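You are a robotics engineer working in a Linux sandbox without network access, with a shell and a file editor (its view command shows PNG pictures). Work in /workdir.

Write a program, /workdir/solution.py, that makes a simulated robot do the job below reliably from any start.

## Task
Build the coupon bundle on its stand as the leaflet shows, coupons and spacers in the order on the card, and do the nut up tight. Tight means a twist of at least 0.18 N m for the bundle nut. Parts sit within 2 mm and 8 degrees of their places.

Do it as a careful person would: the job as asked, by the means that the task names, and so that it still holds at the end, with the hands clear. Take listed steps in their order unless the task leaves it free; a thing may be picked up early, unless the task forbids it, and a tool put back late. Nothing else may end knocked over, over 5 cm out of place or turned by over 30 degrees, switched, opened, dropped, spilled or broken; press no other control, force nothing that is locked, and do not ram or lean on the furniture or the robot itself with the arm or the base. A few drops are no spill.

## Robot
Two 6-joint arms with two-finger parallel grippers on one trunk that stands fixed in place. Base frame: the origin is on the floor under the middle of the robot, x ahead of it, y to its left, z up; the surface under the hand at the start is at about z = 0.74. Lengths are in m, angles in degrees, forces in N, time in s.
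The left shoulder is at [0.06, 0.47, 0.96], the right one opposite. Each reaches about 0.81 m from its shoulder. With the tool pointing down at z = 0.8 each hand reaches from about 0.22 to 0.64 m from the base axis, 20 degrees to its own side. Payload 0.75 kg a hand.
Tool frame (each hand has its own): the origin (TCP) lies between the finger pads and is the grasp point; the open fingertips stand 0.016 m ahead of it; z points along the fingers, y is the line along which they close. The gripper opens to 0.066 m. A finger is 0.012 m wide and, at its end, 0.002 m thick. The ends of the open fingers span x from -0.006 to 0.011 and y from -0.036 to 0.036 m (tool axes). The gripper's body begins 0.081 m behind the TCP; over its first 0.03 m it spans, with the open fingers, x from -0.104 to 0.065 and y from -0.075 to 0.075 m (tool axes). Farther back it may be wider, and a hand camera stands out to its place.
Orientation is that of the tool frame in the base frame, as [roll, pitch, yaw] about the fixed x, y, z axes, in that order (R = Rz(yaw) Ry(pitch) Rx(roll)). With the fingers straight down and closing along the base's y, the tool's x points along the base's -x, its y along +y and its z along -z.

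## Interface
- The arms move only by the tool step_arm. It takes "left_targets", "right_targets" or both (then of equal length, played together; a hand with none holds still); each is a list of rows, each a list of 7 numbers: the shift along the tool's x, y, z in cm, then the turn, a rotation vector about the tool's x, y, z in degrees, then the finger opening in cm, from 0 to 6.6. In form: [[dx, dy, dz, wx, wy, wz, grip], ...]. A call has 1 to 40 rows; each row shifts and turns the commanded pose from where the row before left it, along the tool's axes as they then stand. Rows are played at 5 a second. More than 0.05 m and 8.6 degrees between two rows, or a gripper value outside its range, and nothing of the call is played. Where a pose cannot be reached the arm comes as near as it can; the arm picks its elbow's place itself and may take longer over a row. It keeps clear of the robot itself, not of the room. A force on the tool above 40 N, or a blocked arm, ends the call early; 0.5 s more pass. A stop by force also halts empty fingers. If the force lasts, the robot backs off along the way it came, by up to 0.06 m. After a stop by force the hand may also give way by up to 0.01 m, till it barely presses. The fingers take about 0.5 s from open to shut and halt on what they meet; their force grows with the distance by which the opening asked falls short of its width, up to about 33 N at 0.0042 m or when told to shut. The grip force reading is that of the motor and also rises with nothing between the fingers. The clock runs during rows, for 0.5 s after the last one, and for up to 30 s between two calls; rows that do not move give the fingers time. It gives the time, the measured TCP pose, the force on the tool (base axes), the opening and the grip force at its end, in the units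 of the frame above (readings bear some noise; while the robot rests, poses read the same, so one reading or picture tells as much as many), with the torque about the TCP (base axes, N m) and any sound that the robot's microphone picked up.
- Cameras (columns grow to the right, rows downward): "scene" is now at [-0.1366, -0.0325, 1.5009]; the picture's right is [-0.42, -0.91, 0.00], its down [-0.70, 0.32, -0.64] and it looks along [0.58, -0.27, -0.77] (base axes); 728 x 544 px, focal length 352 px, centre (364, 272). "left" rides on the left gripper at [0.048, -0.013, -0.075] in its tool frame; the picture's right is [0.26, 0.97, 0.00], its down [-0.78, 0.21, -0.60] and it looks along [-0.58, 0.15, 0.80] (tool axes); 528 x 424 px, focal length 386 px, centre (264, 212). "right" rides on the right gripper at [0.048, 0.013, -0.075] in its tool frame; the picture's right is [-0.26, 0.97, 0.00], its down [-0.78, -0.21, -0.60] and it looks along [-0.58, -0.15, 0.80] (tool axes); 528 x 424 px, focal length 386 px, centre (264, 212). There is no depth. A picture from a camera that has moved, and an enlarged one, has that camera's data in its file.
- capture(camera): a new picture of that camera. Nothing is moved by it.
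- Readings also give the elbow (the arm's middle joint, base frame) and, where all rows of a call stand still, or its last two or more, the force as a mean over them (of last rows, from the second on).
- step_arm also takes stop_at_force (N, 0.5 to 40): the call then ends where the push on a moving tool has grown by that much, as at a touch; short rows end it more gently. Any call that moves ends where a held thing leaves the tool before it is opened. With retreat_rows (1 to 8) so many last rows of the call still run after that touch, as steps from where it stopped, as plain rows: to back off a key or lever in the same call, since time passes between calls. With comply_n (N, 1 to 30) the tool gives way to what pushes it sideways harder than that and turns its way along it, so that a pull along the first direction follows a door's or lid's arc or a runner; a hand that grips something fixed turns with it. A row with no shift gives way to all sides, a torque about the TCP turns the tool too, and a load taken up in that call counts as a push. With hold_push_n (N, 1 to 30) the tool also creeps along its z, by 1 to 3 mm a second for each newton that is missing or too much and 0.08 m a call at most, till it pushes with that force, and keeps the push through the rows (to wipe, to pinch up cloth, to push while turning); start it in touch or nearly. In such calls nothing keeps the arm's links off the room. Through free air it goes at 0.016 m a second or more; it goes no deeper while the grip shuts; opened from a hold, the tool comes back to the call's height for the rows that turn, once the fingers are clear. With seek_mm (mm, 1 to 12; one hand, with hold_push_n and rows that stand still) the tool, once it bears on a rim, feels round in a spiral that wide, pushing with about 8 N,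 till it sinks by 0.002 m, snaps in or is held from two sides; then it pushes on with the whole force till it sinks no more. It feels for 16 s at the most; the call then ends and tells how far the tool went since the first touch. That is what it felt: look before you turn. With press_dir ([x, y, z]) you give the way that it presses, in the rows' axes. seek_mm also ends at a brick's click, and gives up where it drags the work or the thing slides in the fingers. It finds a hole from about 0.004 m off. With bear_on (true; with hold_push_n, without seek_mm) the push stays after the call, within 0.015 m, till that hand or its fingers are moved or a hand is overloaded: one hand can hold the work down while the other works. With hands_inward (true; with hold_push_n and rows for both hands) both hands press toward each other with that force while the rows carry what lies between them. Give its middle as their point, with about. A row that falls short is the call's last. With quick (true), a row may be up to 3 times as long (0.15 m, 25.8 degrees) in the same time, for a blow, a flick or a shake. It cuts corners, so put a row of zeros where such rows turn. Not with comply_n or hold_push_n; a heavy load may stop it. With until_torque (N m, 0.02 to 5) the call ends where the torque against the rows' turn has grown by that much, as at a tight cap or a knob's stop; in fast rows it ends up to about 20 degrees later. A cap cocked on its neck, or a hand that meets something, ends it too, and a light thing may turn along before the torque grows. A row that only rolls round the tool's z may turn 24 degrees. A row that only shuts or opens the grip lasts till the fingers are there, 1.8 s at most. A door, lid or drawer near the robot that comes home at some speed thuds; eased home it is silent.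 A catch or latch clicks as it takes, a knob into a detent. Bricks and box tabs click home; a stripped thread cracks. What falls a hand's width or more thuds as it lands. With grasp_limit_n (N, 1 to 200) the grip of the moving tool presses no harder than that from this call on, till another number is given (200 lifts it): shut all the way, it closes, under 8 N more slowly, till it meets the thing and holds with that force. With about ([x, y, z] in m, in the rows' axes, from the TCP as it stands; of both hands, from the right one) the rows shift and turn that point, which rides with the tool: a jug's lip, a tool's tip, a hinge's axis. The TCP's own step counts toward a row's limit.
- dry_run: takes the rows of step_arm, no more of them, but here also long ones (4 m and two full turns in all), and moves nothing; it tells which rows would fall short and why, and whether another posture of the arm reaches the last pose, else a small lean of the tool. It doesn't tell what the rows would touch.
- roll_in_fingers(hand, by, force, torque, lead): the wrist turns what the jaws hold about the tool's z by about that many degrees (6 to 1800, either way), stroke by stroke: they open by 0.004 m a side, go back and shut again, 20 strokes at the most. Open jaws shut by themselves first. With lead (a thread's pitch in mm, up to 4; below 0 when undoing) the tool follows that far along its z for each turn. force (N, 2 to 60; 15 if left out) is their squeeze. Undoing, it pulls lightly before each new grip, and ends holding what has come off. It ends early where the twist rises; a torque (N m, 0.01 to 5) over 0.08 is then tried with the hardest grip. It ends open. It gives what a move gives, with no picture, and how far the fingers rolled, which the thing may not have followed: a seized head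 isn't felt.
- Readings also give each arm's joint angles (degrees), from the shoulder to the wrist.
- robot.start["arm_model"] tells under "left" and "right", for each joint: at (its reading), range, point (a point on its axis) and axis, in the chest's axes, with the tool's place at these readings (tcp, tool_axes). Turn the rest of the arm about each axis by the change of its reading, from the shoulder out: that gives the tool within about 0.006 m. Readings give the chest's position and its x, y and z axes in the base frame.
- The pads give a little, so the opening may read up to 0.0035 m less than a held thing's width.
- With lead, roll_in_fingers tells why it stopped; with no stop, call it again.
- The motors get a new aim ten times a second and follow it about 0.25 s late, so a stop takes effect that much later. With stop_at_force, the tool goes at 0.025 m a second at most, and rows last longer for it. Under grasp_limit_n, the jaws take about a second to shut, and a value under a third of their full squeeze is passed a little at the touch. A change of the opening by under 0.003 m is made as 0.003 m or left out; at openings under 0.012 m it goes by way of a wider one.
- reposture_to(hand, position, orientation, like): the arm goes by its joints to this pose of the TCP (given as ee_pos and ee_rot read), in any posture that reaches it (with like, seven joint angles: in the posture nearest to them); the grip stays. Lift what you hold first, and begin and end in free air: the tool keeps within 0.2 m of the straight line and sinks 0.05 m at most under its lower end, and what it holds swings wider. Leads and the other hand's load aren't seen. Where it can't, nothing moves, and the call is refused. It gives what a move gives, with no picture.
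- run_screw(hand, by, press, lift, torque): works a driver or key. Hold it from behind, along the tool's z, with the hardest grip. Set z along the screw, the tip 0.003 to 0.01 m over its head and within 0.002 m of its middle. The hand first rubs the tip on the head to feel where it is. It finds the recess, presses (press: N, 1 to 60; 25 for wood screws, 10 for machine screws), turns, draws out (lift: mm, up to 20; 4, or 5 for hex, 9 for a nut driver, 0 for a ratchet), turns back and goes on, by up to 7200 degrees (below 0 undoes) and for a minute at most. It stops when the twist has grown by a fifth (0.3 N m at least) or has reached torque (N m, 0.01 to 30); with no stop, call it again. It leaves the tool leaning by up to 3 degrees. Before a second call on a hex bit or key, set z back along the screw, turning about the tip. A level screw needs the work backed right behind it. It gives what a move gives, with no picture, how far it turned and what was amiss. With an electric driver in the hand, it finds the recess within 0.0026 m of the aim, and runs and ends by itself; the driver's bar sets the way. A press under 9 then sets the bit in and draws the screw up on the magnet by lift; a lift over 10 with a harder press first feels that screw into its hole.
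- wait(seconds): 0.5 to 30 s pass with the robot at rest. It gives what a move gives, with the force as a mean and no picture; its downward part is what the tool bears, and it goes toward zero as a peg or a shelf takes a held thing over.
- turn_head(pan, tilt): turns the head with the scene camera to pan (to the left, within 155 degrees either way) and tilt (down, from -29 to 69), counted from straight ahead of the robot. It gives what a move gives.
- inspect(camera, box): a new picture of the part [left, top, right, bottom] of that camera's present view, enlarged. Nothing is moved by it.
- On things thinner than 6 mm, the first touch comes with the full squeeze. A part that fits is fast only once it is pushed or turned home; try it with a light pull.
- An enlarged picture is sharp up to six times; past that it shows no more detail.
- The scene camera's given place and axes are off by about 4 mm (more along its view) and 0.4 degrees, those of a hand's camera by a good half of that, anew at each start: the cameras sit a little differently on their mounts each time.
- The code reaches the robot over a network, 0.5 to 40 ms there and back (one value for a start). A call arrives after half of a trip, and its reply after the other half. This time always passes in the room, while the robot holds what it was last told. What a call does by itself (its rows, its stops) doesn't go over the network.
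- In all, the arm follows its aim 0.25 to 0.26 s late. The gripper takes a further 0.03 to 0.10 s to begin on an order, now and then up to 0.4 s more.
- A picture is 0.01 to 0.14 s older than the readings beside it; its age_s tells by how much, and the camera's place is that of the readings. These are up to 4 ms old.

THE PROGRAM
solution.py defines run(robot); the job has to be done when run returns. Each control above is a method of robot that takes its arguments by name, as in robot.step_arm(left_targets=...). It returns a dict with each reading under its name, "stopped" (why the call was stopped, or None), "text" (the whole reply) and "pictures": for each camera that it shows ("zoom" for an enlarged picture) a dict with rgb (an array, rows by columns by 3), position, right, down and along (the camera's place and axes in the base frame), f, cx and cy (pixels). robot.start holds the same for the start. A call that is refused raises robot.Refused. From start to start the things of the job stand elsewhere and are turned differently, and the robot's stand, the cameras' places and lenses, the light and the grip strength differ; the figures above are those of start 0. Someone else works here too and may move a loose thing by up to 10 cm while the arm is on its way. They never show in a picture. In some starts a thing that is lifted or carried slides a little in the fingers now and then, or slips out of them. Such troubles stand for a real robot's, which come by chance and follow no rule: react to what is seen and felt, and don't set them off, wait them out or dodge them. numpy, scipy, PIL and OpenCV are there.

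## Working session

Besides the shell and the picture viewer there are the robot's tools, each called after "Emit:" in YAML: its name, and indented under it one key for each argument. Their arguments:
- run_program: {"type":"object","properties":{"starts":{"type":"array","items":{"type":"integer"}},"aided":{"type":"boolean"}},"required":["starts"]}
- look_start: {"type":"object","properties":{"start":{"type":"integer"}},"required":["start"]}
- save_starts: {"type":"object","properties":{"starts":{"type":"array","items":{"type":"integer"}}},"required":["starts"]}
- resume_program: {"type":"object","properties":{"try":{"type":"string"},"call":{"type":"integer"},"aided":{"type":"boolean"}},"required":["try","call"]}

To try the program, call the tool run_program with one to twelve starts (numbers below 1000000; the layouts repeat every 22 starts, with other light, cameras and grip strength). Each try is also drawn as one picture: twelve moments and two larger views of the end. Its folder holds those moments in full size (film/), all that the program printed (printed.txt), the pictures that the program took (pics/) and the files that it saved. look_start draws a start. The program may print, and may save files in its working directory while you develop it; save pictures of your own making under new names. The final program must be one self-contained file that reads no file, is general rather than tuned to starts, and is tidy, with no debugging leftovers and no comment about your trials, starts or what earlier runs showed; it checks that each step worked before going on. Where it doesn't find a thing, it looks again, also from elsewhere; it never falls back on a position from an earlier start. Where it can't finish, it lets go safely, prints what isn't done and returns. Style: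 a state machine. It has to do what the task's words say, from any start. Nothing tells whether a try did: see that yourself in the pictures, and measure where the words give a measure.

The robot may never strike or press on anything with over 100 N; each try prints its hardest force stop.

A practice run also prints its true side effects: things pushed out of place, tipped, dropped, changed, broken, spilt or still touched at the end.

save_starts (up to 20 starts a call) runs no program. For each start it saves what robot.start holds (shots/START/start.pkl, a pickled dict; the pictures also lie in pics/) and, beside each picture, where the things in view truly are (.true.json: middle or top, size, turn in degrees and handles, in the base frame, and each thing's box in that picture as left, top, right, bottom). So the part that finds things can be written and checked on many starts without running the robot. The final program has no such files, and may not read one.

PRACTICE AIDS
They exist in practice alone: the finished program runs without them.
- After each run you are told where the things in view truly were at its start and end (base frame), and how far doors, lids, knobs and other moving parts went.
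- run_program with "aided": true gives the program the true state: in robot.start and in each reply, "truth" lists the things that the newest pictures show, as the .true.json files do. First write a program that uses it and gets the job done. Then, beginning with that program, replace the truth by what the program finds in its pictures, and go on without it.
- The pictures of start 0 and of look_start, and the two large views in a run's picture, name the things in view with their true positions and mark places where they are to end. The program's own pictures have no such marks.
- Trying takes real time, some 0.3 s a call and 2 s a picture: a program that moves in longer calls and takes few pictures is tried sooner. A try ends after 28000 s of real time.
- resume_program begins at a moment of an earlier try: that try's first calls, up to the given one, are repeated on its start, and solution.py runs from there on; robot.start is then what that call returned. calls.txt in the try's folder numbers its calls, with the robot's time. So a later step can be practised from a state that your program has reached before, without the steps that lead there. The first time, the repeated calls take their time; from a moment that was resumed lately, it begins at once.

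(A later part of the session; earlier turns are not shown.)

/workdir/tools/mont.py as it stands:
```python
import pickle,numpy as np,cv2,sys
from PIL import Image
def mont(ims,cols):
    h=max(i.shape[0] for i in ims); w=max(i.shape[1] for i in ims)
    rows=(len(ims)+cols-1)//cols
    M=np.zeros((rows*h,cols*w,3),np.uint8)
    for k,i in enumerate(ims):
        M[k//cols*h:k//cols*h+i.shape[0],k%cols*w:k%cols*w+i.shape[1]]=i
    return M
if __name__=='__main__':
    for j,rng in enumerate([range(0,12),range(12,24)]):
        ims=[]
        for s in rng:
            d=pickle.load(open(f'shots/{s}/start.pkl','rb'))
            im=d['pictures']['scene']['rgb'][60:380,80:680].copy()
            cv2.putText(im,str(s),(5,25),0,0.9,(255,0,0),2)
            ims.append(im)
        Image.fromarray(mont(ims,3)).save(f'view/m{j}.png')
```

```bash
cd /workdir && cat src/g_plan.py src/e_chain.py
```

```text
# ---------------------------------------------------------------- places and grasps

CARRY_HEIGHT = 0.04


class Layout:
    """Where the things on the table are."""

    def __init__(self):
        self.stand, self.back = None, None
        self.stack, self.parts, self.trays = [], [], []

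    @property
    def shapes(self):
        return tuple(part.shape for part in self.stack)

    @property
    def bundle(self):
        return loaded_stand(self.shapes)

    @property
    def stack_height(self):
        return FOOT + sum(part.shape.height for part in self.stack)

    def slide(self, offset):
        """Moves all but the stand by a level offset, by which the head's camera has been found wrong."""
        for frame in [part.pose for part in self.parts] + [frame for _, frame in self.trays]:
            frame[:2, 3] += offset
        self.back += offset

    def obstacles(self, but=None):
        """All that rises above the table and the trays."""
        things = [(part.shape, part.pose) for part in self.parts if part is not but] + [(PLINTH, shift(0, 0, TABLE))]
        return things if but is STAND or self.stand is None else things + [(self.bundle, self.stand)]

    def has_room(self, tool, opening, margin, but):
        """Whether the gripper keeps a margin from all but one thing. It may come right down on table and trays."""
        hand = gripper(round(opening / MM))
        x, y, z = apply(tool, hand.skeleton).T
        return (z.min() > TABLE - 2 * MM
                and (x < np.interp(y, self.back[:, 1], self.back[:, 0]) + 0.1 * (z - TABLE) - margin).all()
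                and clearance(hand, shift(0, 0, margin) @ tool, self.trays) > margin - 0.1 * MM
                and clearance(hand, tool, self.obstacles(but)) > margin)

    def is_free(self, shape, frame, margin, but):
        return clearance(shape, frame, self.obstacles(but) + self.trays) > margin and not tray_under(self.trays, frame)


class Grasp:
    """A way to hold a thing: which of its like poses is gripped, the tool's pose on that, and where it is put down."""

    def __init__(self, arm, twin, grip, opening, cost, goal=None):
        self.arm, self.twin, self.grip, self.opening, self.cost, self.goal = arm, twin, grip, opening, cost, goal

    def tool(self, frame):
        return frame @ self.twin @ self.grip

    def outlook(self, frame):
        """The pose from which the thing is looked at before it is taken."""
        return self.tool(frame) @ shift(0.015, 0, -0.055)

    def has_room(self, layout, frame, margin, but):
        return layout.has_room(self.tool(frame), self.opening, margin, but) and layout.has_room(self.outlook(frame), WIDE, margin, but)


def grip_pose(lean, low):
    """The tool on a thing at the origin, closing along x and leaning toward -y, with its lowest corner at a height."""
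    sine = np.sin(np.radians(lean))
    height = low + (5 - 3.6 * abs(sine)) * abs(sine) * MM
    return shift(0, 0, height) @ turn('z', 90) @ DOWN @ turn('y', -lean) @ shift(-(3.4 + 3.6 * sine) * MM, 0, -16 * MM)


def viewpoint(target, yaw, lean, height):
    """The tool's pose at a height above a point that lies in the middle of its camera's view."""
    rotation = turn('z', yaw) @ DOWN @ turn('y', -lean)
    ray, camera = apply(rotation, (-0.48, 0, 0.88)), apply(rotation, (0.048, 0, -0.075))
    return shift(target + ray * (height + camera[2]) / ray[2] - camera) @ rotation


def stud_outlook(stand, tool):
    """The pose near a threading pose from which the stud's top shows beside the held part."""
    excess = max(-np.degrees(np.arcsin(tool[2, 0])) - 20, 0)
    return pose(tool[:3, :3], apply(stand, STAND.height * UP)) @ turn('y', excess) @ shift(-0.006, 0, -0.064)


def strain(arm, frames):
    """How awkward some poses are for an arm. It is infinite if one is out of reach."""
    worst = 0.0
    for frame in frames:
        joints = arm.posture(frame)
        if joints is None:
            return np.inf
        stretch = norm(apply(frame, arm.chain.wrist) - arm.chain.shoulder)
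        worst = max(worst, 0.3 * joints[5] ** 2 + 0.5 * joints[3] ** 2 + 50 * max(stretch - 0.56, 0))
    return worst


class Planner:
    """Chooses grasps. A whim above zero shuffles the choice a little, so that a second attempt differs."""

    def __init__(self, arms, layout):
        self.arms, self.layout = arms, layout
        self.whim, self.dice = 0.0, np.random.default_rng(0)

    def ranked(self, grasps, frame, but):
        """The grasps that are in reach and have room, the best first."""
        for grasp in grasps:
            grasp.cost += strain(grasp.arm, [grasp.tool(frame), grasp.outlook(frame)]) + self.whim * self.dice.random()
        tight = []
        for grasp in sorted((grasp for grasp in grasps if grasp.cost < np.inf), key=lambda grasp: grasp.cost):
            if grasp.has_room(self.layout, frame, 10 * MM, but):
                yield grasp
            else:
                tight.append(grasp)
        yield from (grasp for grasp in tight if grasp.has_room(self.layout, frame, 4 * MM, but))

    def grasps(self, part, arm, grip, cost):
        """One grip on each of a part's like poses."""
        sides = [np.eye(4)] + [shift(0, 0, part.shape.height) @ turn('x', 180)] * int(tilt_of(part.pose) > 60)
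        opening = min(np.ptp(apply(inv(grip), part.shape.corners)[:, 1]) + 14 * MM, WIDE)
        return [Grasp(arm, side @ turn('z', yaw), grip, opening, cost) for side in sides for yaw in range(0, 360, 15 if part.round else 180)]

    @staticmethod
    def depth(part):
        """How high above a part's underside the fingers should end."""
        if part.round:
            return 4 * MM if part.shape is NUT or tilt_of(part.pose) > 10 else MM
        return -3 * MM if part.pose[2, 3] > TABLE + RIBS - 4 * MM else 0.3 * MM

    def threading(self, part):
        """A grasp with which one arm can take a part and put it on the stud, or None."""
        stand, low = self.layout.stand, self.depth(part)
        if part.shape is NUT:
            grips = [(shift(0, 0, low) @ turn('z', 90) @ DOWN @ shift(0, 0, -16 * MM), 0)]
        elif part.shape is SPACER:
            grips = [(grip_pose(lean, low), lean / 12) for lean in (14, 20, 27, 34, 41, 47)]
        else:
            grips = [(grip_pose(lean, low), abs(lean - 10) / 12) for lean in (-20, -10, 0, 10, 20, 30, 40)]
        grasps = []
        for arm, (grip, cost) in itertools.product(self.arms, grips):
            tools = [stand @ shift(0, 0, z) @ grip for z in (0.13, max(self.layout.stack_height, 0.05))]
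            cost += strain(arm, tools + [stud_outlook(stand, tools[0])])
            grasps += self.grasps(part, arm, grip, cost) if cost < np.inf else []
        return next(self.ranked(grasps, part.pose, part), None)

    def relay(self, part):
        """A grasp with which a part can be put down where a threading grasp gets at it, or None."""
        grasps = []
        for arm, lean, across in itertools.product(self.arms, (-25, -10, 5, 20, 33, 45), (0,) if part.round else (0, 90)):
            grasps += self.grasps(part, arm, turn('z', across) @ grip_pose(lean, self.depth(part)), abs(lean - 10) / 12)
        spots = [upright(x, y, TABLE) for x in np.arange(0.27, 0.53, 0.04) for y in np.arange(-0.4, 0.41, 0.04)]
        spots.sort(key=lambda spot: apart(spot, part.pose) + apart(spot, self.layout.stand))
        spots = [spot for spot in spots if self.layout.is_free(END_PLATE, spot, 0.035, part) and apart(spot, self.layout.stand) > 0.15]
        for grasp in itertools.islice(self.ranked(grasps, part.pose, part), 5):
            near = [spot for spot in spots if 0.3 < grasp.arm.distance(spot) < 0.5]
            for spot, yaw in itertools.product(near[:9:2], (0, 45, -45, 90, -90)):
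                goal = spot @ turn('z', grasp.arm.bearing(spot) + yaw - yaw_of(grasp.grip @ DOWN))
                tools = [shift(0, 0, z) @ goal @ grasp.grip for z in (4 * MM, 0.04)]
                if strain(grasp.arm, tools) < np.inf and self.layout.has_room(tools[0], grasp.opening, 10 * MM, part):
                    if self.threading(Thing(part.name, part.shape, goal)):
                        grasp.goal = goal
                        return grasp
        return None

    def taking(self, part):
        """The best way to take a part and whether it is a sure one. The last resort disregards the trays."""
        grasp = self.threading(part) or self.relay(part)
        if grasp:
            return grasp, True
        rough = copy.copy(self)
        rough.layout = copy.copy(self.layout)
        rough.layout.trays = []
        return rough.threading(part), False

    def work_spots(self):
        """Free places for the stand between the two arms, the roomiest first."""
        spots = [upright(x, y, TABLE, -90) for x in (0.255, 0.27, 0.29, 0.31, 0.33) for y in np.arange(-0.06, 0.061, 0.02)]
        room = lambda spot: min([apart(part.pose, spot) for part in self.layout.parts] + [0.15])
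        spots.sort(key=lambda spot: 0.5 * abs(spot[1, 3]) + 0.3 * abs(spot[0, 3] - 0.3) - room(spot))
        return [spot for spot in spots if self.layout.is_free(STAND, spot, 0.015, STAND)]

    def handover_spots(self, arm):
        """Free places near the other arm to which an arm can swing the stand, the nearest to it first."""
        other, waist = self.arms[self.arms[0] is arm], shift(arm.chain.shoulder)
        spots = [waist @ turn('z', angle) @ inv(waist) @ self.layout.stand for angle in range(-90, 91, 2)]
        spots = [spot for spot in spots if spot[0, 3] > 0.25 and other.distance(spot) < 0.51]
        return [spot for spot in sorted(spots, key=other.distance) if self.layout.is_free(STAND, spot, 0.015, STAND)]

    def can_carry(self, grasp, spot):
        """Whether a grasp gets the stand to a spot. Far out, the shoulder holds its weight but cannot raise it."""
        arm, stand = grasp.arm, self.layout.stand
        first, last = (arm.raised(grasp.tool(frame), CARRY_HEIGHT) if strain(arm, [grasp.tool(frame)]) < np.inf else frame for frame in (stand, spot))
        if strain(arm, [first, last, grasp.outlook(spot)]) > 5:
            return False
        if arm.distance(stand) > 0.5 and arm.posture(last)[1] < arm.posture(first)[1] - 0.01:
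            return False
        return all(self.layout.has_room(frame, 30 * MM, 10 * MM, STAND) for frame in arm.arc(first, last)[::2] + [grasp.tool(spot)])

    def carrying(self):
        """A grasp on the stud that brings the stand to a work spot, or else within the other arm's easy reach."""
        grasps = [Grasp(arm, turn('z', yaw), grip_pose(lean, 0.105), 26 * MM, lean / 12)
                  for arm, lean, yaw in itertools.product(self.arms, (0, 12, 22, 30, 38, 45), range(0, 360, 15))]
        grasps = list(itertools.islice(self.ranked(grasps, self.layout.stand, STAND), 40))
        for spots in ({arm: self.work_spots()[:4] for arm in self.arms}, {arm: self.handover_spots(arm)[:3] for arm in self.arms}):
            for grasp in grasps:
                grasp.goal = next((spot for spot in spots[grasp.arm] if self.can_carry(grasp, spot)), None)
                if grasp.goal is not None:
                    return grasp
        return None


# ---------------------------------------------------------------- arms

MOVING_JOINTS = [0, 1, 3, 4, 5, 6]
DOWN = turn('y', 180)
WIDE = 0.066


class Chain:
    """An arm's six moving joints, as the robot describes them at the start."""

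    def __init__(self, model, chest):
        column = lambda name: np.array(model[name], float)[MOVING_JOINTS]
        self.at, self.limits, self.points = np.radians(column('at')), np.radians(column('range')), column('point') + chest
        self.axes = column('axis') / norm(column('axis'), axis=1)[:, None]
        self.skews = np.array([np.cross(np.eye(3), axis) for axis in self.axes])
        self.tool = pose(Rotation.from_matrix(np.transpose(model['tool_axes'])).as_matrix(), np.add(model['tcp'], chest))
        self.shoulder = self.points[1]
        self.wrist = apply(inv(self.tool), self.points[4])

    def forward(self, joints):
        """The tool's pose and its derivative by the joints."""
        angles = (joints - self.at)[:, None, None]
        rotations = np.eye(3) + np.sin(angles) * self.skews + (1 - np.cos(angles)) * self.skews @ self.skews
        frame, axes, points = np.eye(4), [], []
        for rotation, axis, point in zip(rotations, self.axes, self.points):
            axes.append(frame[:3, :3] @ axis)
            points.append(apply(frame, point))
            frame = frame @ pose(rotation, point - rotation @ point)
        frame = frame @ self.tool
        return frame, np.hstack([np.cross(axes, frame[:3, 3] - np.array(points)), axes]).T

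    def solve(self, goal, joints):
        for _ in range(25):
            frame, slopes = self.forward(joints)
            error = difference(goal, frame)
            if np.abs(error).max() < 1e-6:
                break
            step = np.linalg.solve(slopes.T @ slopes + 1e-6 * np.eye(6), slopes.T @ error)
            joints = joints + step * min(1, 0.4 / np.abs(step).max())
        return joints

    def inverse(self, goal):
        """The joints for a pose, with the elbow up."""
        outward = apply(goal, self.wrist) - self.shoulder
        sense, bearing = self.axes[0, 2], np.degrees(np.arctan2(outward[1], outward[0]))
        waist, roll = np.radians([sense * bearing, sense * wrap(bearing - yaw_of(goal @ DOWN))])
        joints = self.solve(goal, np.array([waist, 0.4, 1.2, 0, 1.4, roll]))
        return np.r_[joints[:5], wrap(joints[5], 2 * np.pi)]

    def posture(self, goal):
        """The joints for a pose if they are well within their ranges, else None."""
        if not 0.2 < norm(apply(goal, self.wrist) - self.shoulder) < 0.592:
            return None
        joints = self.inverse(goal)
        within = (np.abs(joints - self.limits.mean(1)) < np.ptp(self.limits, axis=1) / 2 - [0.15, 0.03, 0.15, 0.15, 0.15, 0.15]).all()
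        found = np.abs(difference(goal, self.forward(joints)[0])).max() < 1e-4
        return joints if found and within and joints[2] > 0.25 and joints[4] > 0.2 else None
```

```bash
cd /workdir && cat tools/record.py tools/resume.py tools/exp.py tools/build.py tools/ed.py tools/rec.py tools/pics.py; ls runs; ls runs/023*
```

```text
import pickle, traceback, time, sys, io, base64, zlib
np.set_printoptions(suppress=True, linewidth=200, precision=2)
SHAPES={k:v for k,v in list(globals().items()) if isinstance(v,Shape)}
NAMES={id(v):k for k,v in SHAPES.items()}
class Recorder:
    def __init__(s, robot): s.r=robot; s.start=robot.start; s.Refused=robot.Refused; s.log=[]; s.t=robot.start.get('time',0); s.pics=0
    def __getattr__(s, name):
        def call(**kw):
            try: r=getattr(s.r,name)(**kw)
            except s.r.Refused as e:
                s.log.append((name,kw,str(e))); raise
            s.t=r.get('time',s.t); s.pics+=len(r.get('pictures',{}))
            s.log.append((name,kw,{**r,'pictures':{c:{k:v for k,v in p.items() if k!='rgb'} for c,p in r.get('pictures',{}).items()}})); return r
        return call
def _solid(c,b): return Solid(c,bore=b/MM)
class Dump(pickle.Pickler):
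    def reducer_override(s,o):
        if isinstance(o,Shape): return Shape,(o.solids,o.spacing/MM,o.rims,o.holes)
        if isinstance(o,Solid): return _solid,(o.corners,o.bore)
        return NotImplemented
    def persistent_id(s,o):
        if o is _solid: return 'class _solid'
        if id(o) in NAMES: return NAMES[id(o)]
        if isinstance(o,Recorder): return 'robot'
        if isinstance(o,type) and globals().get(o.__name__) is o and o.__name__ in OURS: return 'class '+o.__name__
        if isinstance(o,np.ndarray) and o.ndim==3 and o.shape[0]>200: return 'image'
class Load(pickle.Unpickler):
    def persistent_load(s,k): return REC[0] if k=='robot' else globals()[k[6:]] if k.startswith('class ') else SHAPES.get(k)
OURS=('Arm','Link','Lead','Chain','View','Layout','Planner','Thing','Grasp','Setback','Shape','Solid')
REC=[None]; NOTES=[]; CHECK=[]; FITS=[]; RESUME=None
def note(*w): NOTES.append(f'{REC[0].t:6.1f} #{len(REC[0].log)} '+' '.join(str(x) for x in w))
mmdeg=lambda d:(np.asarray(d)*np.repeat([1000,57.3],3)).round(1)
_locate=locate
def locate(view,shape,guesses,*a,**k):
    f=_locate(view,shape,guesses,*a,**k); fr=sys._getframe(1); by=fr.f_code.co_name+'<'+fr.f_back.f_code.co_name
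    g=min(guesses,key=lambda g:norm(mmdeg(difference(f.pose,g))))
    if 'self' in fr.f_locals and not isinstance(fr.f_locals['self'],Overview):
        note('   fit',by,NAMES.get(id(shape),'bundle'),round(f.score,2),f.count,mmdeg(difference(f.pose,g)))
        FITS.append(dict(t=REC[0].t,call=len(REC[0].log),by=by,shape=shape,guesses=guesses[:1] if len(guesses)>4 else guesses,args=a,pose=f.pose,score=f.score,camera=view.camera,blockers=list(view.blockers)))
    return f
_settle=Arm.settle
def settle(s,goal,tol,point=(0,0,0),tries=5):
    n=len(REC[0].log); ok=_settle(s,goal,tol,point,tries); note('   settle',s.side,ok,len(REC[0].log)-n,((apply(s.pose,point)-apply(goal,point))*1000).round(1)); return ok
Arm.settle=settle
_fingers=Arm.set_fingers
def set_fingers(s,o):
    _fingers(s,o)
    if abs(s.width-s.opening)>.002: note('   fingers',s.side,round(o*1000,1),round(s.width*1000,1))
Arm.set_fingers=set_fingers
_hh=Job.held_height
def held_height(s):
    h=_hh(s); note('   height',mmdeg(difference(s.arm.pose@s.held,s.layout.stand))); return h
Job.held_height=held_height
_roll=Arm.roll
def roll(s,d,*a,**k):
    ok=_roll(s,d,*a,**k)
    if s.opening==0: note('   roll',round(d),ok,'j6',s.wrist_angle,'F',s.reading('contact_force'),'Mz',s.reading('moment')[2],'w',s.width)
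    return ok
Arm.roll=roll
def watch(name):
    f=getattr(Job,name)
    def state(s):
        try:
            b=io.BytesIO(); Dump(b).dump({k:v for k,v in s.__dict__.items() if k!='prepare'}); CHECK.append((len(REC[0].log),name,b.getvalue()))
        except Exception as e: note('nodump',repr(e))
        extra=''
        if name in('examine',): g=s.grasp; extra=f'{s.part.name} {g.arm.side} {s.part.pose[:3,3].round(3).tolist()} lean {-np.degrees(np.arcsin(g.grip[2,0])):.0f} cost {g.cost:.1f} '+('relay' if g.goal is not None else '')
        note(name,extra)
        try: r=f(s)
        except Setback as e: note('SETBACK',e); print(f'{REC[0].t:.0f} {name}: {str(e)[:110]}'); raise
        if name=='survey': note('   ',len(s.layout.parts),'parts',[p.name for p in s.layout.parts if p.doubtful],'stand',s.layout.stand[:2,3].round(3).tolist(),round(yaw_of(s.layout.stand)),'bias',s.bias*1000)
        if name in('fetch_stand','meet_stand'): note('   stand',s.layout.stand[:2,3].round(3).tolist(),round(yaw_of(s.layout.stand)),*[np.degrees(a.offsets).round(1) for a in s.arms])
        return r
    setattr(Job,name,state)
_names=list(Job.__dict__)
for _n in _names[_names.index('prepare'):]:
    if callable(Job.__dict__[_n]) and _n not in('free_hands',) and Job.__dict__[_n].__code__.co_argcount==1: watch(_n)
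def run(robot):
    REC[0]=rec=Recorder(robot); t0=time.process_time(); t1=time.time(); job=None
    try:
        if RESUME:
            job=Job.__new__(Job); job.__dict__.update(Load(io.BytesIO(zlib.decompress(base64.b64decode(RESUME[1])))).load()); job.prepare=getattr(job,RESUME[0])
            for k,v in EXTRA.items(): job.__dict__.setdefault(k,v)
        else: job=Job(rec)
        job.run()
    except Exception: print(traceback.format_exc()[-900:])
    print('stack',job and len(job.layout.stack),'cpu',round(time.process_time()-t0),'wall',round(time.time()-t1))
    open('notes.txt','w').write('\n'.join(NOTES)+'\n')
    pickle.dump((rec.start,rec.log),open('rec.pkl','wb')); pickle.dump(CHECK,open('check.pkl','wb'))
    with open('fits.pkl','wb') as f: Dump(f).dump(FITS)
EXTRA=dict(nut_height=None,tight=False)
"""resume.py RUN state [nth] [newstate]: embeds a checkpoint"""
import sys,pickle,zlib,base64
C=pickle.load(open(f'/workdir/runs/{sys.argv[1]}/check.pkl','rb')); c=[c for c in C if c[1]==sys.argv[2]][int(sys.argv[3]) if len(sys.argv)>3 else -1]
open('/workdir/tools/_resume.py','w').write(f'RESUME=({sys.argv[4] if len(sys.argv)>4 else c[1]!r},{base64.b64encode(zlib.compress(c[2])).decode()!r})\n'); print('call',c[0])
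def tell(s,tag):
    a=s.arm; r=s.link.readings
    T={t['name']:t for t in s.link.call('capture',camera='scene').get('truth',[])}
    print(tag,a.reading('contact_force')[2],a.reading('moment')[2],round(a.width*1000,1),round(a.wrist_angle),*[round(T[k]['yaw']) for k in('bundle nut','coupon stand') if k in T],*[l for l in r['text'].split('\n') if not l.startswith(('left','right','time','chest','head','truth'))],end=' | ')
def tighten(s):
    a=s.arm; s.grip_nut(-60); a.press(2.5); tell(s,'')
    for k in range(30):
        a.roll(4); tell(s,'')
    a.press(0)
Job.tighten=tighten; watch('tighten')
import sys,glob
src=''.join(open(f).read() for f in sorted(glob.glob('/workdir/src/[a-y]_*.py')))
for extra in sys.argv[1:]: src+='\n\n'+open(f'/workdir/tools/{extra}.py').read()
compile(src,'solution.py','exec'); open('/workdir/solution.py','w').write(src); print(len(src.splitlines()),'lines')
def sub(f,a,b):
    f='/workdir/src/'+f if '/' not in f else f
    s=open(f).read(); assert s.count(a)==1,(f,a,s.count(a)); open(f,'w').write(s.replace(a,b))
def between(f,a,b,new):
    f='/workdir/src/'+f if '/' not in f else f
    s=open(f).read(); assert s.count(a)==1,(f,a,s.count(a)); i=s.index(a); j=s.index(b,i+1) if b else len(s); open(f,'w').write(s[:i]+new+s[j:])
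exec(open('/workdir/tools/dev.py').read())
def loadrec(run):
    start,log=pickle.load(open(f'/workdir/runs/{run}/rec.pkl','rb'))
    fs=iter([f for f in sorted(glob.glob(f'/workdir/runs/{run}/pics/*.png'),key=lambda f:int(os.path.basename(f).split('_')[0])) if not os.path.basename(f).startswith('000')])
    for name,kw,r in log:
        if isinstance(r,dict):
            for c,p in r['pictures'].items(): p['file']=next(fs)
    return start,log
if __name__=='__main__' and len(sys.argv)>3 and sys.argv[0].endswith('rec.py'):
    start,log=loadrec(sys.argv[1])
    for i,(name,kw,r) in enumerate(log):
        if isinstance(r,str): print(i,name,r); continue
        if 'time' in r and float(sys.argv[2])<=r['time']<=float(sys.argv[3]):
            h='left' if 'left_targets' in kw or kw.get('hand')=='left' else 'right'
            if h+'_ee_pos' in r: print(i+1,r['time'],name,h[0],len(kw.get(h+'_targets',[])),r[h+'_ee_pos'],r[h+'_ee_rot'],'F',r[h+'_contact_force'],'M',r[h+'_moment'],r[h+'_gripper_width'],r[h+'_grasp_force'],r['stopped'] or '',[l for l in r['text'].split('\n') if not l.startswith(('left_','right_','time','chest','head','truth'))] if len(sys.argv)>4 else '')
            else: print(i+1,r['time'],name,[p['file'].split('/')[-1] for p in r['pictures'].values()])
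"""pics.py RUN call... : shows the pictures of these calls"""
exec(open('/workdir/tools/rec.py').read().split("if __name__")[0])
start,log=loadrec(sys.argv[1]); ims=[]
for c in sys.argv[2:]:
    for p in log[int(c)-1][2]['pictures'].values():
        im=np.array(Image.open(p['file']).convert('RGB')); im=(255*(im/255.)**0.8).astype(np.uint8); im=cv2.resize(im,(528,424)).copy(); cv2.putText(im,c,(3,12),0,.42,(255,255,0)); ims.append(im)
show(ims,min(3,len(ims)))
002_start1
004_start0
005_start5
006_start5
007_start5
008_start0
008_start1
008_start5
009_start5
010_start5
011_start5
012_start22
012_start23
012_start24
012_start25
012_start26
012_start27
012_start28
012_start29
012_start30
012_start31
012_start32
012_start33
013_start11
013_start24
013_start29
013_start5
014_start11
014_start24
014_start5
015_start1
015_start7
016_start12
016_start13
016_start14
016_start15
016_start16
016_start17
016_start18
016_start19
016_start20
016_start21
017_start5
018_start17
018_start21
018_start7
019_start0
019_start17
019_start21
019_start7
020_start7
021_start7
022_start7
023_start7
calls.txt
check.pkl
film
film.png
fits.pkl
notes.txt
pics
printed.txt
rec.pkl
solution.py
```

```bash
cd /workdir && cat runs/023_start7/printed.txt; cat runs/023_start7/notes.txt | head -150; cat tools/dev.py
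```

```text
796 tighten: the right arm stopped: stopped in row 4 (right hand): the force on the tool passed its limit at 40 N (the read
 36.1 0.04 24.8 -61 -143 -90 stops so far: 1, the hardest at 40 N |  36.7 0.21 24.8 -58 -146 -90 stops so far: 1, the hardest at 40 N |  38.3 0.24 24.8 -54 -150 -90 stops so far: 1, the hardest at 40 N |  37.1 0.25 24.8 -50 -154 -90 stops so far: 1, the hardest at 40 N |  37.0 0.26 24.8 -46 -158 -90 stops so far: 1, the hardest at 40 N |  36.8 0.23 24.8 -42 -162 -90 stops so far: 1, the hardest at 40 N |  35.9 0.24 24.8 -38 -166 -90 stops so far: 1, the hardest at 40 N |  36.7 0.24 24.8 -34 -170 -90 stops so far: 1, the hardest at 40 N |  37.6 0.21 24.8 -30 -174 -90 stops so far: 1, the hardest at 40 N |  37.0 0.14 24.8 -26 -178 -90 stops so far: 1, the hardest at 40 N |  36.5 0.11 24.8 -22 178 -90 stops so far: 1, the hardest at 40 N |  37.2 0.24 24.8 -18 174 -90 stops so far: 1, the hardest at 40 N |  37.2 0.4 25.1 -14 170 -90 stops so far: 1, the hardest at 40 N |  35.1 0.63 25.1 -11 167 -90 stops so far: 1, the hardest at 40 N |  33.7 0.58 25.9 -7 162 -90 stops so far: 1, the hardest at 40 N |  38.5 0.84 26.7 -3 162 -90 stops so far: 1, the hardest at 40 N | 851 tighten: the right wrist stopped: stopped in row 1 (right hand): the force on the tool passed its limit at 41 N (the re
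 37.3 -0.06 23.2 -61 147 -102 stops so far: 2, the hardest at 41 N | 935 tighten: the right wrist stopped: stopped in row 1 (right hand): the force on the tool passed its limit at 40 N (the re
966 run_down: the nut is not between the fingers
 39.1 -0.07 24.8 -60 173 -76 stops so far: 3, the hardest at 41 N |  35.8 0.16 24.8 -57 170 -76 stops so far: 3, the hardest at 41 N |  32.8 0.18 24.8 -53 166 -76 stops so far: 3, the hardest at 41 N |  34.1 0.22 24.8 -49 162 -76 stops so far: 3, the hardest at 41 N |  33.2 0.17 24.8 -45 158 -76 stops so far: 3, the hardest at 41 N |  33.7 0.14 24.8 -41 154 -76 stops so far: 3, the hardest at 41 N |  30.8 0.13 24.8 -37 150 -76 stops so far: 3, the hardest at 41 N |  33.7 0.2 24.8 -33 146 -76 stops so far: 3, the hardest at 41 N |  38.0 0.16 24.8 -29 142 -76 stops so far: 3, the hardest at 41 N |  33.6 0.19 24.8 -25 138 -76 stops so far: 3, the hardest at 41 N |  36.3 0.2 24.8 -21 134 -76 stops so far: 3, the hardest at 41 N |  40.0 0.24 24.8 -17 130 -76 stops so far: 3, the hardest at 41 N |  34.6 0.22 24.8 -13 126 -76 stops so far: 3, the hardest at 41 N |  38.2 0.23 24.8 -9 122 -76 stops so far: 3, the hardest at 41 N |  37.4 0.19 24.8 -5 118 -76 stops so far: 3, the hardest at 41 N |  32.0 0.23 24.8 -1 114 -76 stops so far: 3, the hardest at 41 N |  37.7 0.27 24.8 3 110 -76 stops so far: 3, the hardest at 41 N |  35.6 0.34 24.8 7 106 -76 stops so far: 3, the hardest at 41 N |  35.2 0.34 24.8 10 103 -76 stops so far: 3, the hardest at 41 N |  37.9 0.33 24.8 15 98 -76 stops so far: 3, the hardest at 41 N |  39.3 0.32 24.8 19 95 -76 stops so far: 3, the hardest at 41 N |  32.1 0.37 24.8 23 90 -76 stops so far: 3, the hardest at 41 N |  35.4 0.35 24.8 27 87 -77 stops so far: 3, the hardest at 41 N |  39.7 0.42 24.8 30 83 -77 stops so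 far: 3, the hardest at 41 N |  34.5 0.43 24.8 34 79 -77 stops so far: 3, the hardest at 41 N | 1073 tighten: the right wrist stopped: stopped in row 1 (right hand): the force on the tool passed its limit at 41 N (the re
1128 fetch_stand: the left arm stopped: stopped in row 4 (left hand): the held thing left the tool; the commanded pose is now th
1176 fetch_stand: the stud was missed
1226 fetch_stand: the stud was missed
1287 fetch_stand: the left arm stopped: stopped in row 5 (left hand): the held thing left the tool; the commanded pose is now th
Not done: the left arm stopped: stopped in row 5 (left hand): the held thing left the tool; the commanded pose is now the measured one. Not on the stand: -. The nut is not known to be tight.
stack 15 cpu 175 wall 2027
 660.0 #0 start_nut 
 662.1 #1 run_down 
 665.8 #4    fit grip_nut<run_down NUT 0.68 251 [-0.1  0.5 -0.4  0.1 -0.2  0.3]
 666.9 #5    settle right True 1 [ 1.  -0.4  0.4]
 668.0 #6    fingers right 0 24.6
 674.9 #8    roll 300 True j6 152.4 F [0.0, -0.4, 2.3] Mz 0.03 w 0.0246
 676.0 #9 run_down 
 680.5 #12    fit grip_nut<run_down NUT 0.64 246 [-0.1  0.2 -0.2  0.4 -0.1  0.1]
 683.5 #15    settle right True 3 [1.1 0.1 0.2]
 684.6 #16    fingers right 0 23.2
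 691.5 #18    roll 300 True j6 150.3 F [-0.4, -3.5, 13.4] Mz 0.02 w 0.0232
 692.6 #19 run_down 
 697.5 #22    fit grip_nut<run_down NUT 0.66 247 [ 0.4  0.3 -0.4  0.3 -0.3 -0.7]
 698.6 #23    settle right True 1 [-0.4 -0.1  1.4]
 699.8 #24    fingers right 0 24.6
 706.6 #26    roll 300 True j6 149.9 F [0.0, -1.0, 4.4] Mz 0.06 w 0.0243
 707.8 #27 run_down 
 712.0 #30    fit grip_nut<run_down NUT 0.63 245 [-0.2  0.2 -0.3  0.1 -0.3 -0.1]
 712.0 #30    settle right True 0 [-0.2 -0.8  0.6]
 713.4 #31    fingers right 0 24.6
 720.2 #33    roll 300 True j6 149.8 F [-0.6, -0.1, 10.5] Mz 0.05 w 0.0246
 721.4 #34 run_down 
 725.8 #37    fit grip_nut<run_down NUT 0.66 244 [ 0.1 -0.2 -0.3 -0.1 -0.5 -0.2]
 727.9 #39    settle right True 2 [ 0.4 -0.8 -1. ]
 729.0 #40    fingers right 0 23.2
 736.0 #42    roll 300 True j6 151.0 F [-0.9, -4.2, 13.3] Mz 0.07 w 0.023
 737.1 #43 run_down 
 742.0 #46    fit grip_nut<run_down NUT 0.67 244 [-0.2  0.5 -0.4  0.2 -0.2 -0.2]
 746.8 #51    settle right True 5 [-0.  -0.   0.7]
 747.9 #52    fingers right 0 24.6
 754.8 #54    roll 300 True j6 150.2 F [0.4, -0.1, 6.4] Mz 0.07 w 0.0246
 755.9 #55 run_down 
 760.5 #58    fit grip_nut<run_down NUT 0.68 246 [ 0.  -0.2 -0.3  0.2 -0.3 -0.5]
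 763.5 #61    settle right True 3 [-0.3 -0.5  0.1]
 764.6 #62    fingers right 0 24.6
 771.5 #64    roll 300 True j6 149.5 F [-0.2, 0.8, 6.2] Mz 0.1 w 0.0246
 772.6 #65 run_down 
 777.0 #68    fit grip_nut<run_down NUT 0.62 244 [ 0.4  0.   0.1 -0.5 -0.4 -0.4]
 780.0 #71    settle right True 3 [0.2 0.1 0.4]
 781.2 #72    fingers right 0 23.2
 785.2 #74    roll 300 False j6 -41.8 F [0.6, 0.5, 1.5] Mz -0.21 w 0.0232
 786.3 #75 tighten 
 788.4 #78    fit grip_nut<tighten NUT 0.66 246 [ 0.4  0.5  0.4 -0.1 -0.1  0.4]
 793.3 #83    settle right False 5 [0.6 1.4 0.2]
 794.5 #84    fingers right 0 24.6
 796.0 #85 SETBACK the right arm stopped: stopped in row 4 (right hand): the force on the tool passed its limit at 40 N (the readings are from after the stop); the commanded pose is now the measured one
 796.0 #85 recover 
 798.5 #87 survey 
 805.5 #99     0 parts [] stand [0.292, 0.005] -90 bias [-0.08  3.82]
 805.5 #99 choose 
 805.5 #99 check_nut 
 814.3 #101    fit find_stand<find_on_stud bundle 0.63 1259 [ 0.1  0.3  0.  -0.2  0.4  0.1]
 814.3 #101    fit find_on_stud<check_nut NUT 0.8 235 [-0.3  0.   0.2 -0.   0.1  0.6]
 821.3 #103 run_down 
 824.4 #106    fit grip_nut<run_down NUT 0.66 244 [-0.1  1.   0.6  0.1 -0.2  0.1]
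 825.5 #107    settle right True 1 [-0.9  0.6  1.4]
 826.6 #108    fingers right 0 24.6
 828.9 #110    roll 300 False j6 -129.8 F [0.2, 0.2, 1.1] Mz -0.24 w 0.023
 830.0 #111 tighten 
 832.5 #114    fit grip_nut<tighten NUT 0.66 243 [ 1.2  0.5  0.7 -0.2 -0.4  0.7]
 836.4 #118    settle right True 4 [0.4 0.9 0.8]
 837.6 #119    fingers right 0 24.8
 839.6 #122    roll 4 True j6 -57.9 F [-1.9, -4.4, 36.7] Mz 0.21 w 0.0248
 840.4 #124    roll 4 True j6 -53.7 F [-2.1, -4.1, 38.3] Mz 0.24 w 0.0248
 841.2 #126    roll 4 True j6 -49.9 F [-2.0, -4.9, 37.1] Mz 0.25 w 0.0248
 841.9 #128    roll 4 True j6 -45.7 F [-1.3, -4.8, 37.0] Mz 0.26 w 0.0248
 842.7 #130    roll 4 True j6 -41.8 F [-2.3, -5.7, 36.8] Mz 0.23 w 0.0248
 843.4 #132    roll 4 True j6 -37.8 F [-3.1, -5.8, 35.9] Mz 0.24 w 0.0248
 844.2 #134    roll 4 True j6 -33.7 F [-1.5, -5.4, 36.7] Mz 0.24 w 0.0248
 845.0 #136    roll 4 True j6 -29.7 F [-2.3, -4.8, 37.6] Mz 0.21 w 0.0248
 845.7 #138    roll 4 True j6 -25.8 F [-2.1, -5.5, 37.0] Mz 0.14 w 0.0248
 846.5 #140    roll 4 True j6 -21.7 F [-1.4, -4.5, 36.5] Mz 0.11 w 0.0248
 847.2 #142    roll 4 True j6 -17.9 F [-1.6, -4.2, 37.2] Mz 0.24 w 0.0248
 848.0 #144    roll 4 True j6 -14.3 F [-0.7, -2.5, 37.2] Mz 0.4 w 0.0251
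 848.8 #146    roll 4 True j6 -10.7 F [-1.8, -4.0, 35.1] Mz 0.63 w 0.0251
 849.5 #148    roll 4 True j6 -6.7 F [-1.4, -4.8, 33.7] Mz 0.58 w 0.0259
 850.3 #150    roll 4 True j6 -2.7 F [-0.5, -4.5, 38.5] Mz 0.84 w 0.0267
 851.3 #152 SETBACK the right wrist stopped: stopped in row 1 (right hand): the force on the tool passed its limit at 41 N (the readings are from after the stop); the commanded pose is now the measured one
 851.3 #152 recover 
 855.3 #155 survey 
 861.1 #167     0 parts [] stand [0.294, 0.002] -100 bias [-0.08  3.82]
 861.1 #167 fetch_stand 
 861.1 #167    stand [0.294, 0.002] -100 [ 0.   0.1 -0.  -0.2  0.8 -0.7] [ 0.   0.  -0.1  0.7 -0.4 -0.9]
 861.1 #167 meet_stand 
 870.3 #169    fit find_stand<sight_stand bundle 0.62 1330 [-1.6  0.2  1.1  0.1 -0.2  0.3]
 879.3 #171    fit find_stand<sight_stand bundle 0.63 1198 [ 0.4  0.3 -0.2  0.1  0.4  0.2]
 892.7 #174    fit find_stand<sight_stand bundle 0.52 1044 [ 0.3 -0.4  0.6 -0.4 -0.2 -0.1]
 901.5 #176    fit find_stand<sight_stand bundle 0.57 1298 [ 0.3  0.5 -0.1  0.1 -0.3  0.1]
 901.5 #176    stand [0.294, 0.004] -100 [-0.1  0.   0.1 -0.2  0.8 -0.5] [-0.   0.  -0.1  0.8 -0.4 -1.1]
 901.5 #176 choose 
 901.5 #176 check_nut 
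 908.1 #178    fit find_stand<find_on_stud bundle 0.54 1312 [ 0.8 -0.1  0.6 -0.  -0.3 -0. ]
 908.1 #178    fit find_on_stud<check_nut NUT 0.75 211 [ 0.  -0.4  0.5 -0.3  0.7  2.2]
 915.6 #180 run_down 
 918.8 #183    fit grip_nut<run_down NUT 0.67 244 [ 0.1 -0.4  0.6  0.2 -0.   0.1]
 920.0 #184    settle right True 1 [0.6 0.4 0.2]
 921.1 #185    fingers right 0 23.2
 923.0 #187    roll 300 False j6 -147.5 F [0.1, -0.4, 1.1] Mz -0.26 w 0.0232
 924.2 #188 tighten 
 926.6 #191    fit grip_nut<tighten NUT 0.68 241 [-0.3  0.3  0.7 -0.1 -0.3 -0.1]
 931.5 #196    settle right False 5 [1.  1.7 2.4]
 932.6 #197    fingers right 0 23.2
 934.9 #200 SETBACK the right wrist stopped: stopped in row 1 (right hand): the force on the tool passed its limit at 40 N (the readings are from after the stop); the commanded pose is now the measured one
 934.9 #200 recover 
 939.7 #203 survey 
 946.3 #215     0 parts [] stand [0.293, 0.004] -100 bias [-1.23  5.47]
 946.3 #215 choose 
 946.3 #215 check_nut 
 955.6 #217    fit find_stand<find_on_stud bundle 0.58 1243 [ 0.8 -2.1  0.  -0.2  0.5 -2.3]
 955.6 #217    fit find_on_stud<check_nut NUT 0.8 219 [-0.6  0.   0.5 -0.2  0.2  1.9]
 963.0 #219 run_down 
 966.1 #222    fit grip_nut<run_down NUT 0.18 235 [-2.3  3.2 -0.5 -0.1  0.  -0.1]
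 966.1 #222 SETBACK the nut is not between the fingers
 966.1 #222 recover 
 970.1 #224 survey 
 978.4 #235     0 parts [] stand [0.28, 0.012] -85 bias [-1.23  5.47]
 978.4 #235 fetch_stand 
 978.4 #235    stand [0.28, 0.012] -85 [-0.1  0.   0.1 -0.2  0.8 -0.5] [-0.   0.  -0.1  0.8 -0.4 -1.1]
 978.4 #235 meet_stand 
 987.1 #237    fit find_stand<sight_stand bundle 0.63 1215 [ 1.  -0.3  1.2  0.3  0.1  0.6]
 996.1 #239    fit find_stand<sight_stand bundle 0.58 1161 [-0.1  0.3  0.9  0.1  0.3  0.1]
1009.4 #242    fit find_stand<sight_stand bundle 0.56 1290 [ 0.5 -0.3 -0.1 -0.4  0.2 -0.2]
1018.3 #244    fit find_stand<sight_stand bundle 0.59 1231 [ 0.3  0.5 -0.2  0.1 -0.2  0.1]
1018.3 #244    stand [0.281, 0.012] -84 [-0.1 -0.   0.2 -0.2  0.7 -0.4] [-0.  -0.  -0.1  0.8 -0.5 -1.1]
1018.3 #244 choose 
1018.3 #244 check_nut 
1024.8 #246    fit find_stand<find_on_stud bundle 0.55 1231 [ 0.6 -0.2  0.5  0.  -0.3  0.1]
1024.8 #246    fit find_on_stud<check_nut NUT 0.72 210 [-0.1 -0.3  0.3 -0.1  0.4  2.8]
1031.9 #248 run_down 
1035.0 #251    fit grip_nut<run_down NUT 0.68 244 [ 0.2 -0.4  0.7  0.4 -0.3 -0.7]
1038.9 #255    settle right True 4 [-1.   0.1 -0.7]
1040.0 #256    fingers right 0 24.6
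1042.0 #258    roll 300 False j6 -145.1 F [0.1, 1.9, -0.3] Mz -0.29 w 0.0246
1043.2 #259 tighten 
1045.6 #262    fit grip_nut<tighten NUT 0.69 243 [ 0.9  0.   0.6  0.  -0.1  0.4]
1050.5 #267    settle right True 5 [ 0.7 -0.2  0.7]
1051.6 #268    fingers right 0 24.8
1053.7 #271    roll 4 True j6 -57.1 F [-0.6, -1.0, 35.8] Mz 0.16 w 0.0248
1054.5 #273    roll 4 True j6 -52.9 F [-1.1, -0.9, 32.8] Mz 0.18 w 0.0248
1055.2 #275    roll 4 True j6 -49.1 F [-1.4, -2.1, 34.1] Mz 0.22 w 0.0248
1056.0 #277    roll 4 True j6 -44.9 F [-1.5, -0.8, 33.2] Mz 0.17 w 0.0248
1056.8 #279    roll 4 True j6 -40.9 F [-0.3, -1.1, 33.7] Mz 0.14 w 0.0248
1057.6 #281    roll 4 True j6 -37.0 F [-0.6, -1.3, 30.8] Mz 0.13 w 0.0248
1058.4 #283    roll 4 True j6 -32.7 F [-1.3, -0.6, 33.7] Mz 0.2 w 0.0248
1059.2 #285    roll 4 True j6 -28.9 F [-1.5, -1.6, 38.0] Mz 0.16 w 0.0248
1059.9 #287    roll 4 True j6 -24.9 F [-2.1, -2.1, 33.6] Mz 0.19 w 0.0248
1060.7 #289    roll 4 True j6 -21.0 F [-1.0, -1.6, 36.3] Mz 0.2 w 0.0248
1061.4 #291    roll 4 True j6 -17.3 F [-0.6, -0.8, 40.0] Mz 0.24 w 0.0248
1062.3 #293    roll 4 True j6 -13.1 F [-0.8, -2.2, 34.6] Mz 0.22 w 0.0248
1063.0 #295    roll 4 True j6 -8.9 F [-0.4, -0.9, 38.2] Mz 0.23 w 0.0248
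import sys,glob,pickle,json,time,os
sys.path.insert(0,'/workdir/tools')
for f in sorted(glob.glob('/workdir/src/[a-y]_*.py')): exec(compile(open(f).read(),f,'exec'))
from mont import mont
from PIL import Image
np.set_printoptions(suppress=True,linewidth=200,precision=3)
def loadpic(path):
    d=json.load(open(path[:-4]+'.json')); d['rgb']=np.array(Image.open(path).convert('RGB')); return d
def runpics(run):
    log=[l for l in pickle.load(open(f'/workdir/runs/{run}/log.pkl','rb')) if l['pics']]
    fs=[f for f in sorted(glob.glob(f'/workdir/runs/{run}/pics/*.png')) if not os.path.basename(f).startswith('000')]
    assert len(fs)==len(log),(len(fs),len(log))
    for f,l in zip(fs,log): l['file']=f
    return log
def readpose(st,h): return pose(Rotation.from_euler('xyz',st[h+'_ee_rot'],degrees=True).as_matrix(),st[h+'_ee_pos'])
def overlay(view,items,scale=1,text='',crop=None,gamma=0.8):
    im=(255*(view.rgb/255.)**gamma).astype(np.uint8)
    im=cv2.resize(im,None,fx=scale,fy=scale,interpolation=cv2.INTER_CUBIC if scale>=1 else cv2.INTER_AREA).copy()
    for shape,fr in items:
        P,U,N=view.edges(shape,fr)
        if len(U)==0: continue
        o,c=view.match(U,N,1.5)
        for u,k in zip(U,c*(abs(o)<0.8)):
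            cv2.circle(im,tuple(np.round(((u+0.5)*scale-0.5)*16).astype(int)),12,(0,255,0) if k>0.5 else (255,0,0),-1,cv2.LINE_AA,4)
    if crop is not None:
        u,v,r=[int(c*scale) for c in crop]; im=cv2.copyMakeBorder(im,r,r,r,r,cv2.BORDER_CONSTANT)[max(v,0):max(v,0)+2*r,max(u,0):max(u,0)+2*r].copy()
    for i,t in enumerate(text.split('\n')): cv2.putText(im,t,(3,12+13*i),0,0.42,(255,255,0))
    return im
def show(ims,cols,name='a'): Image.fromarray(mont(ims,cols)).save(f'/workdir/view/{name}.png')
```

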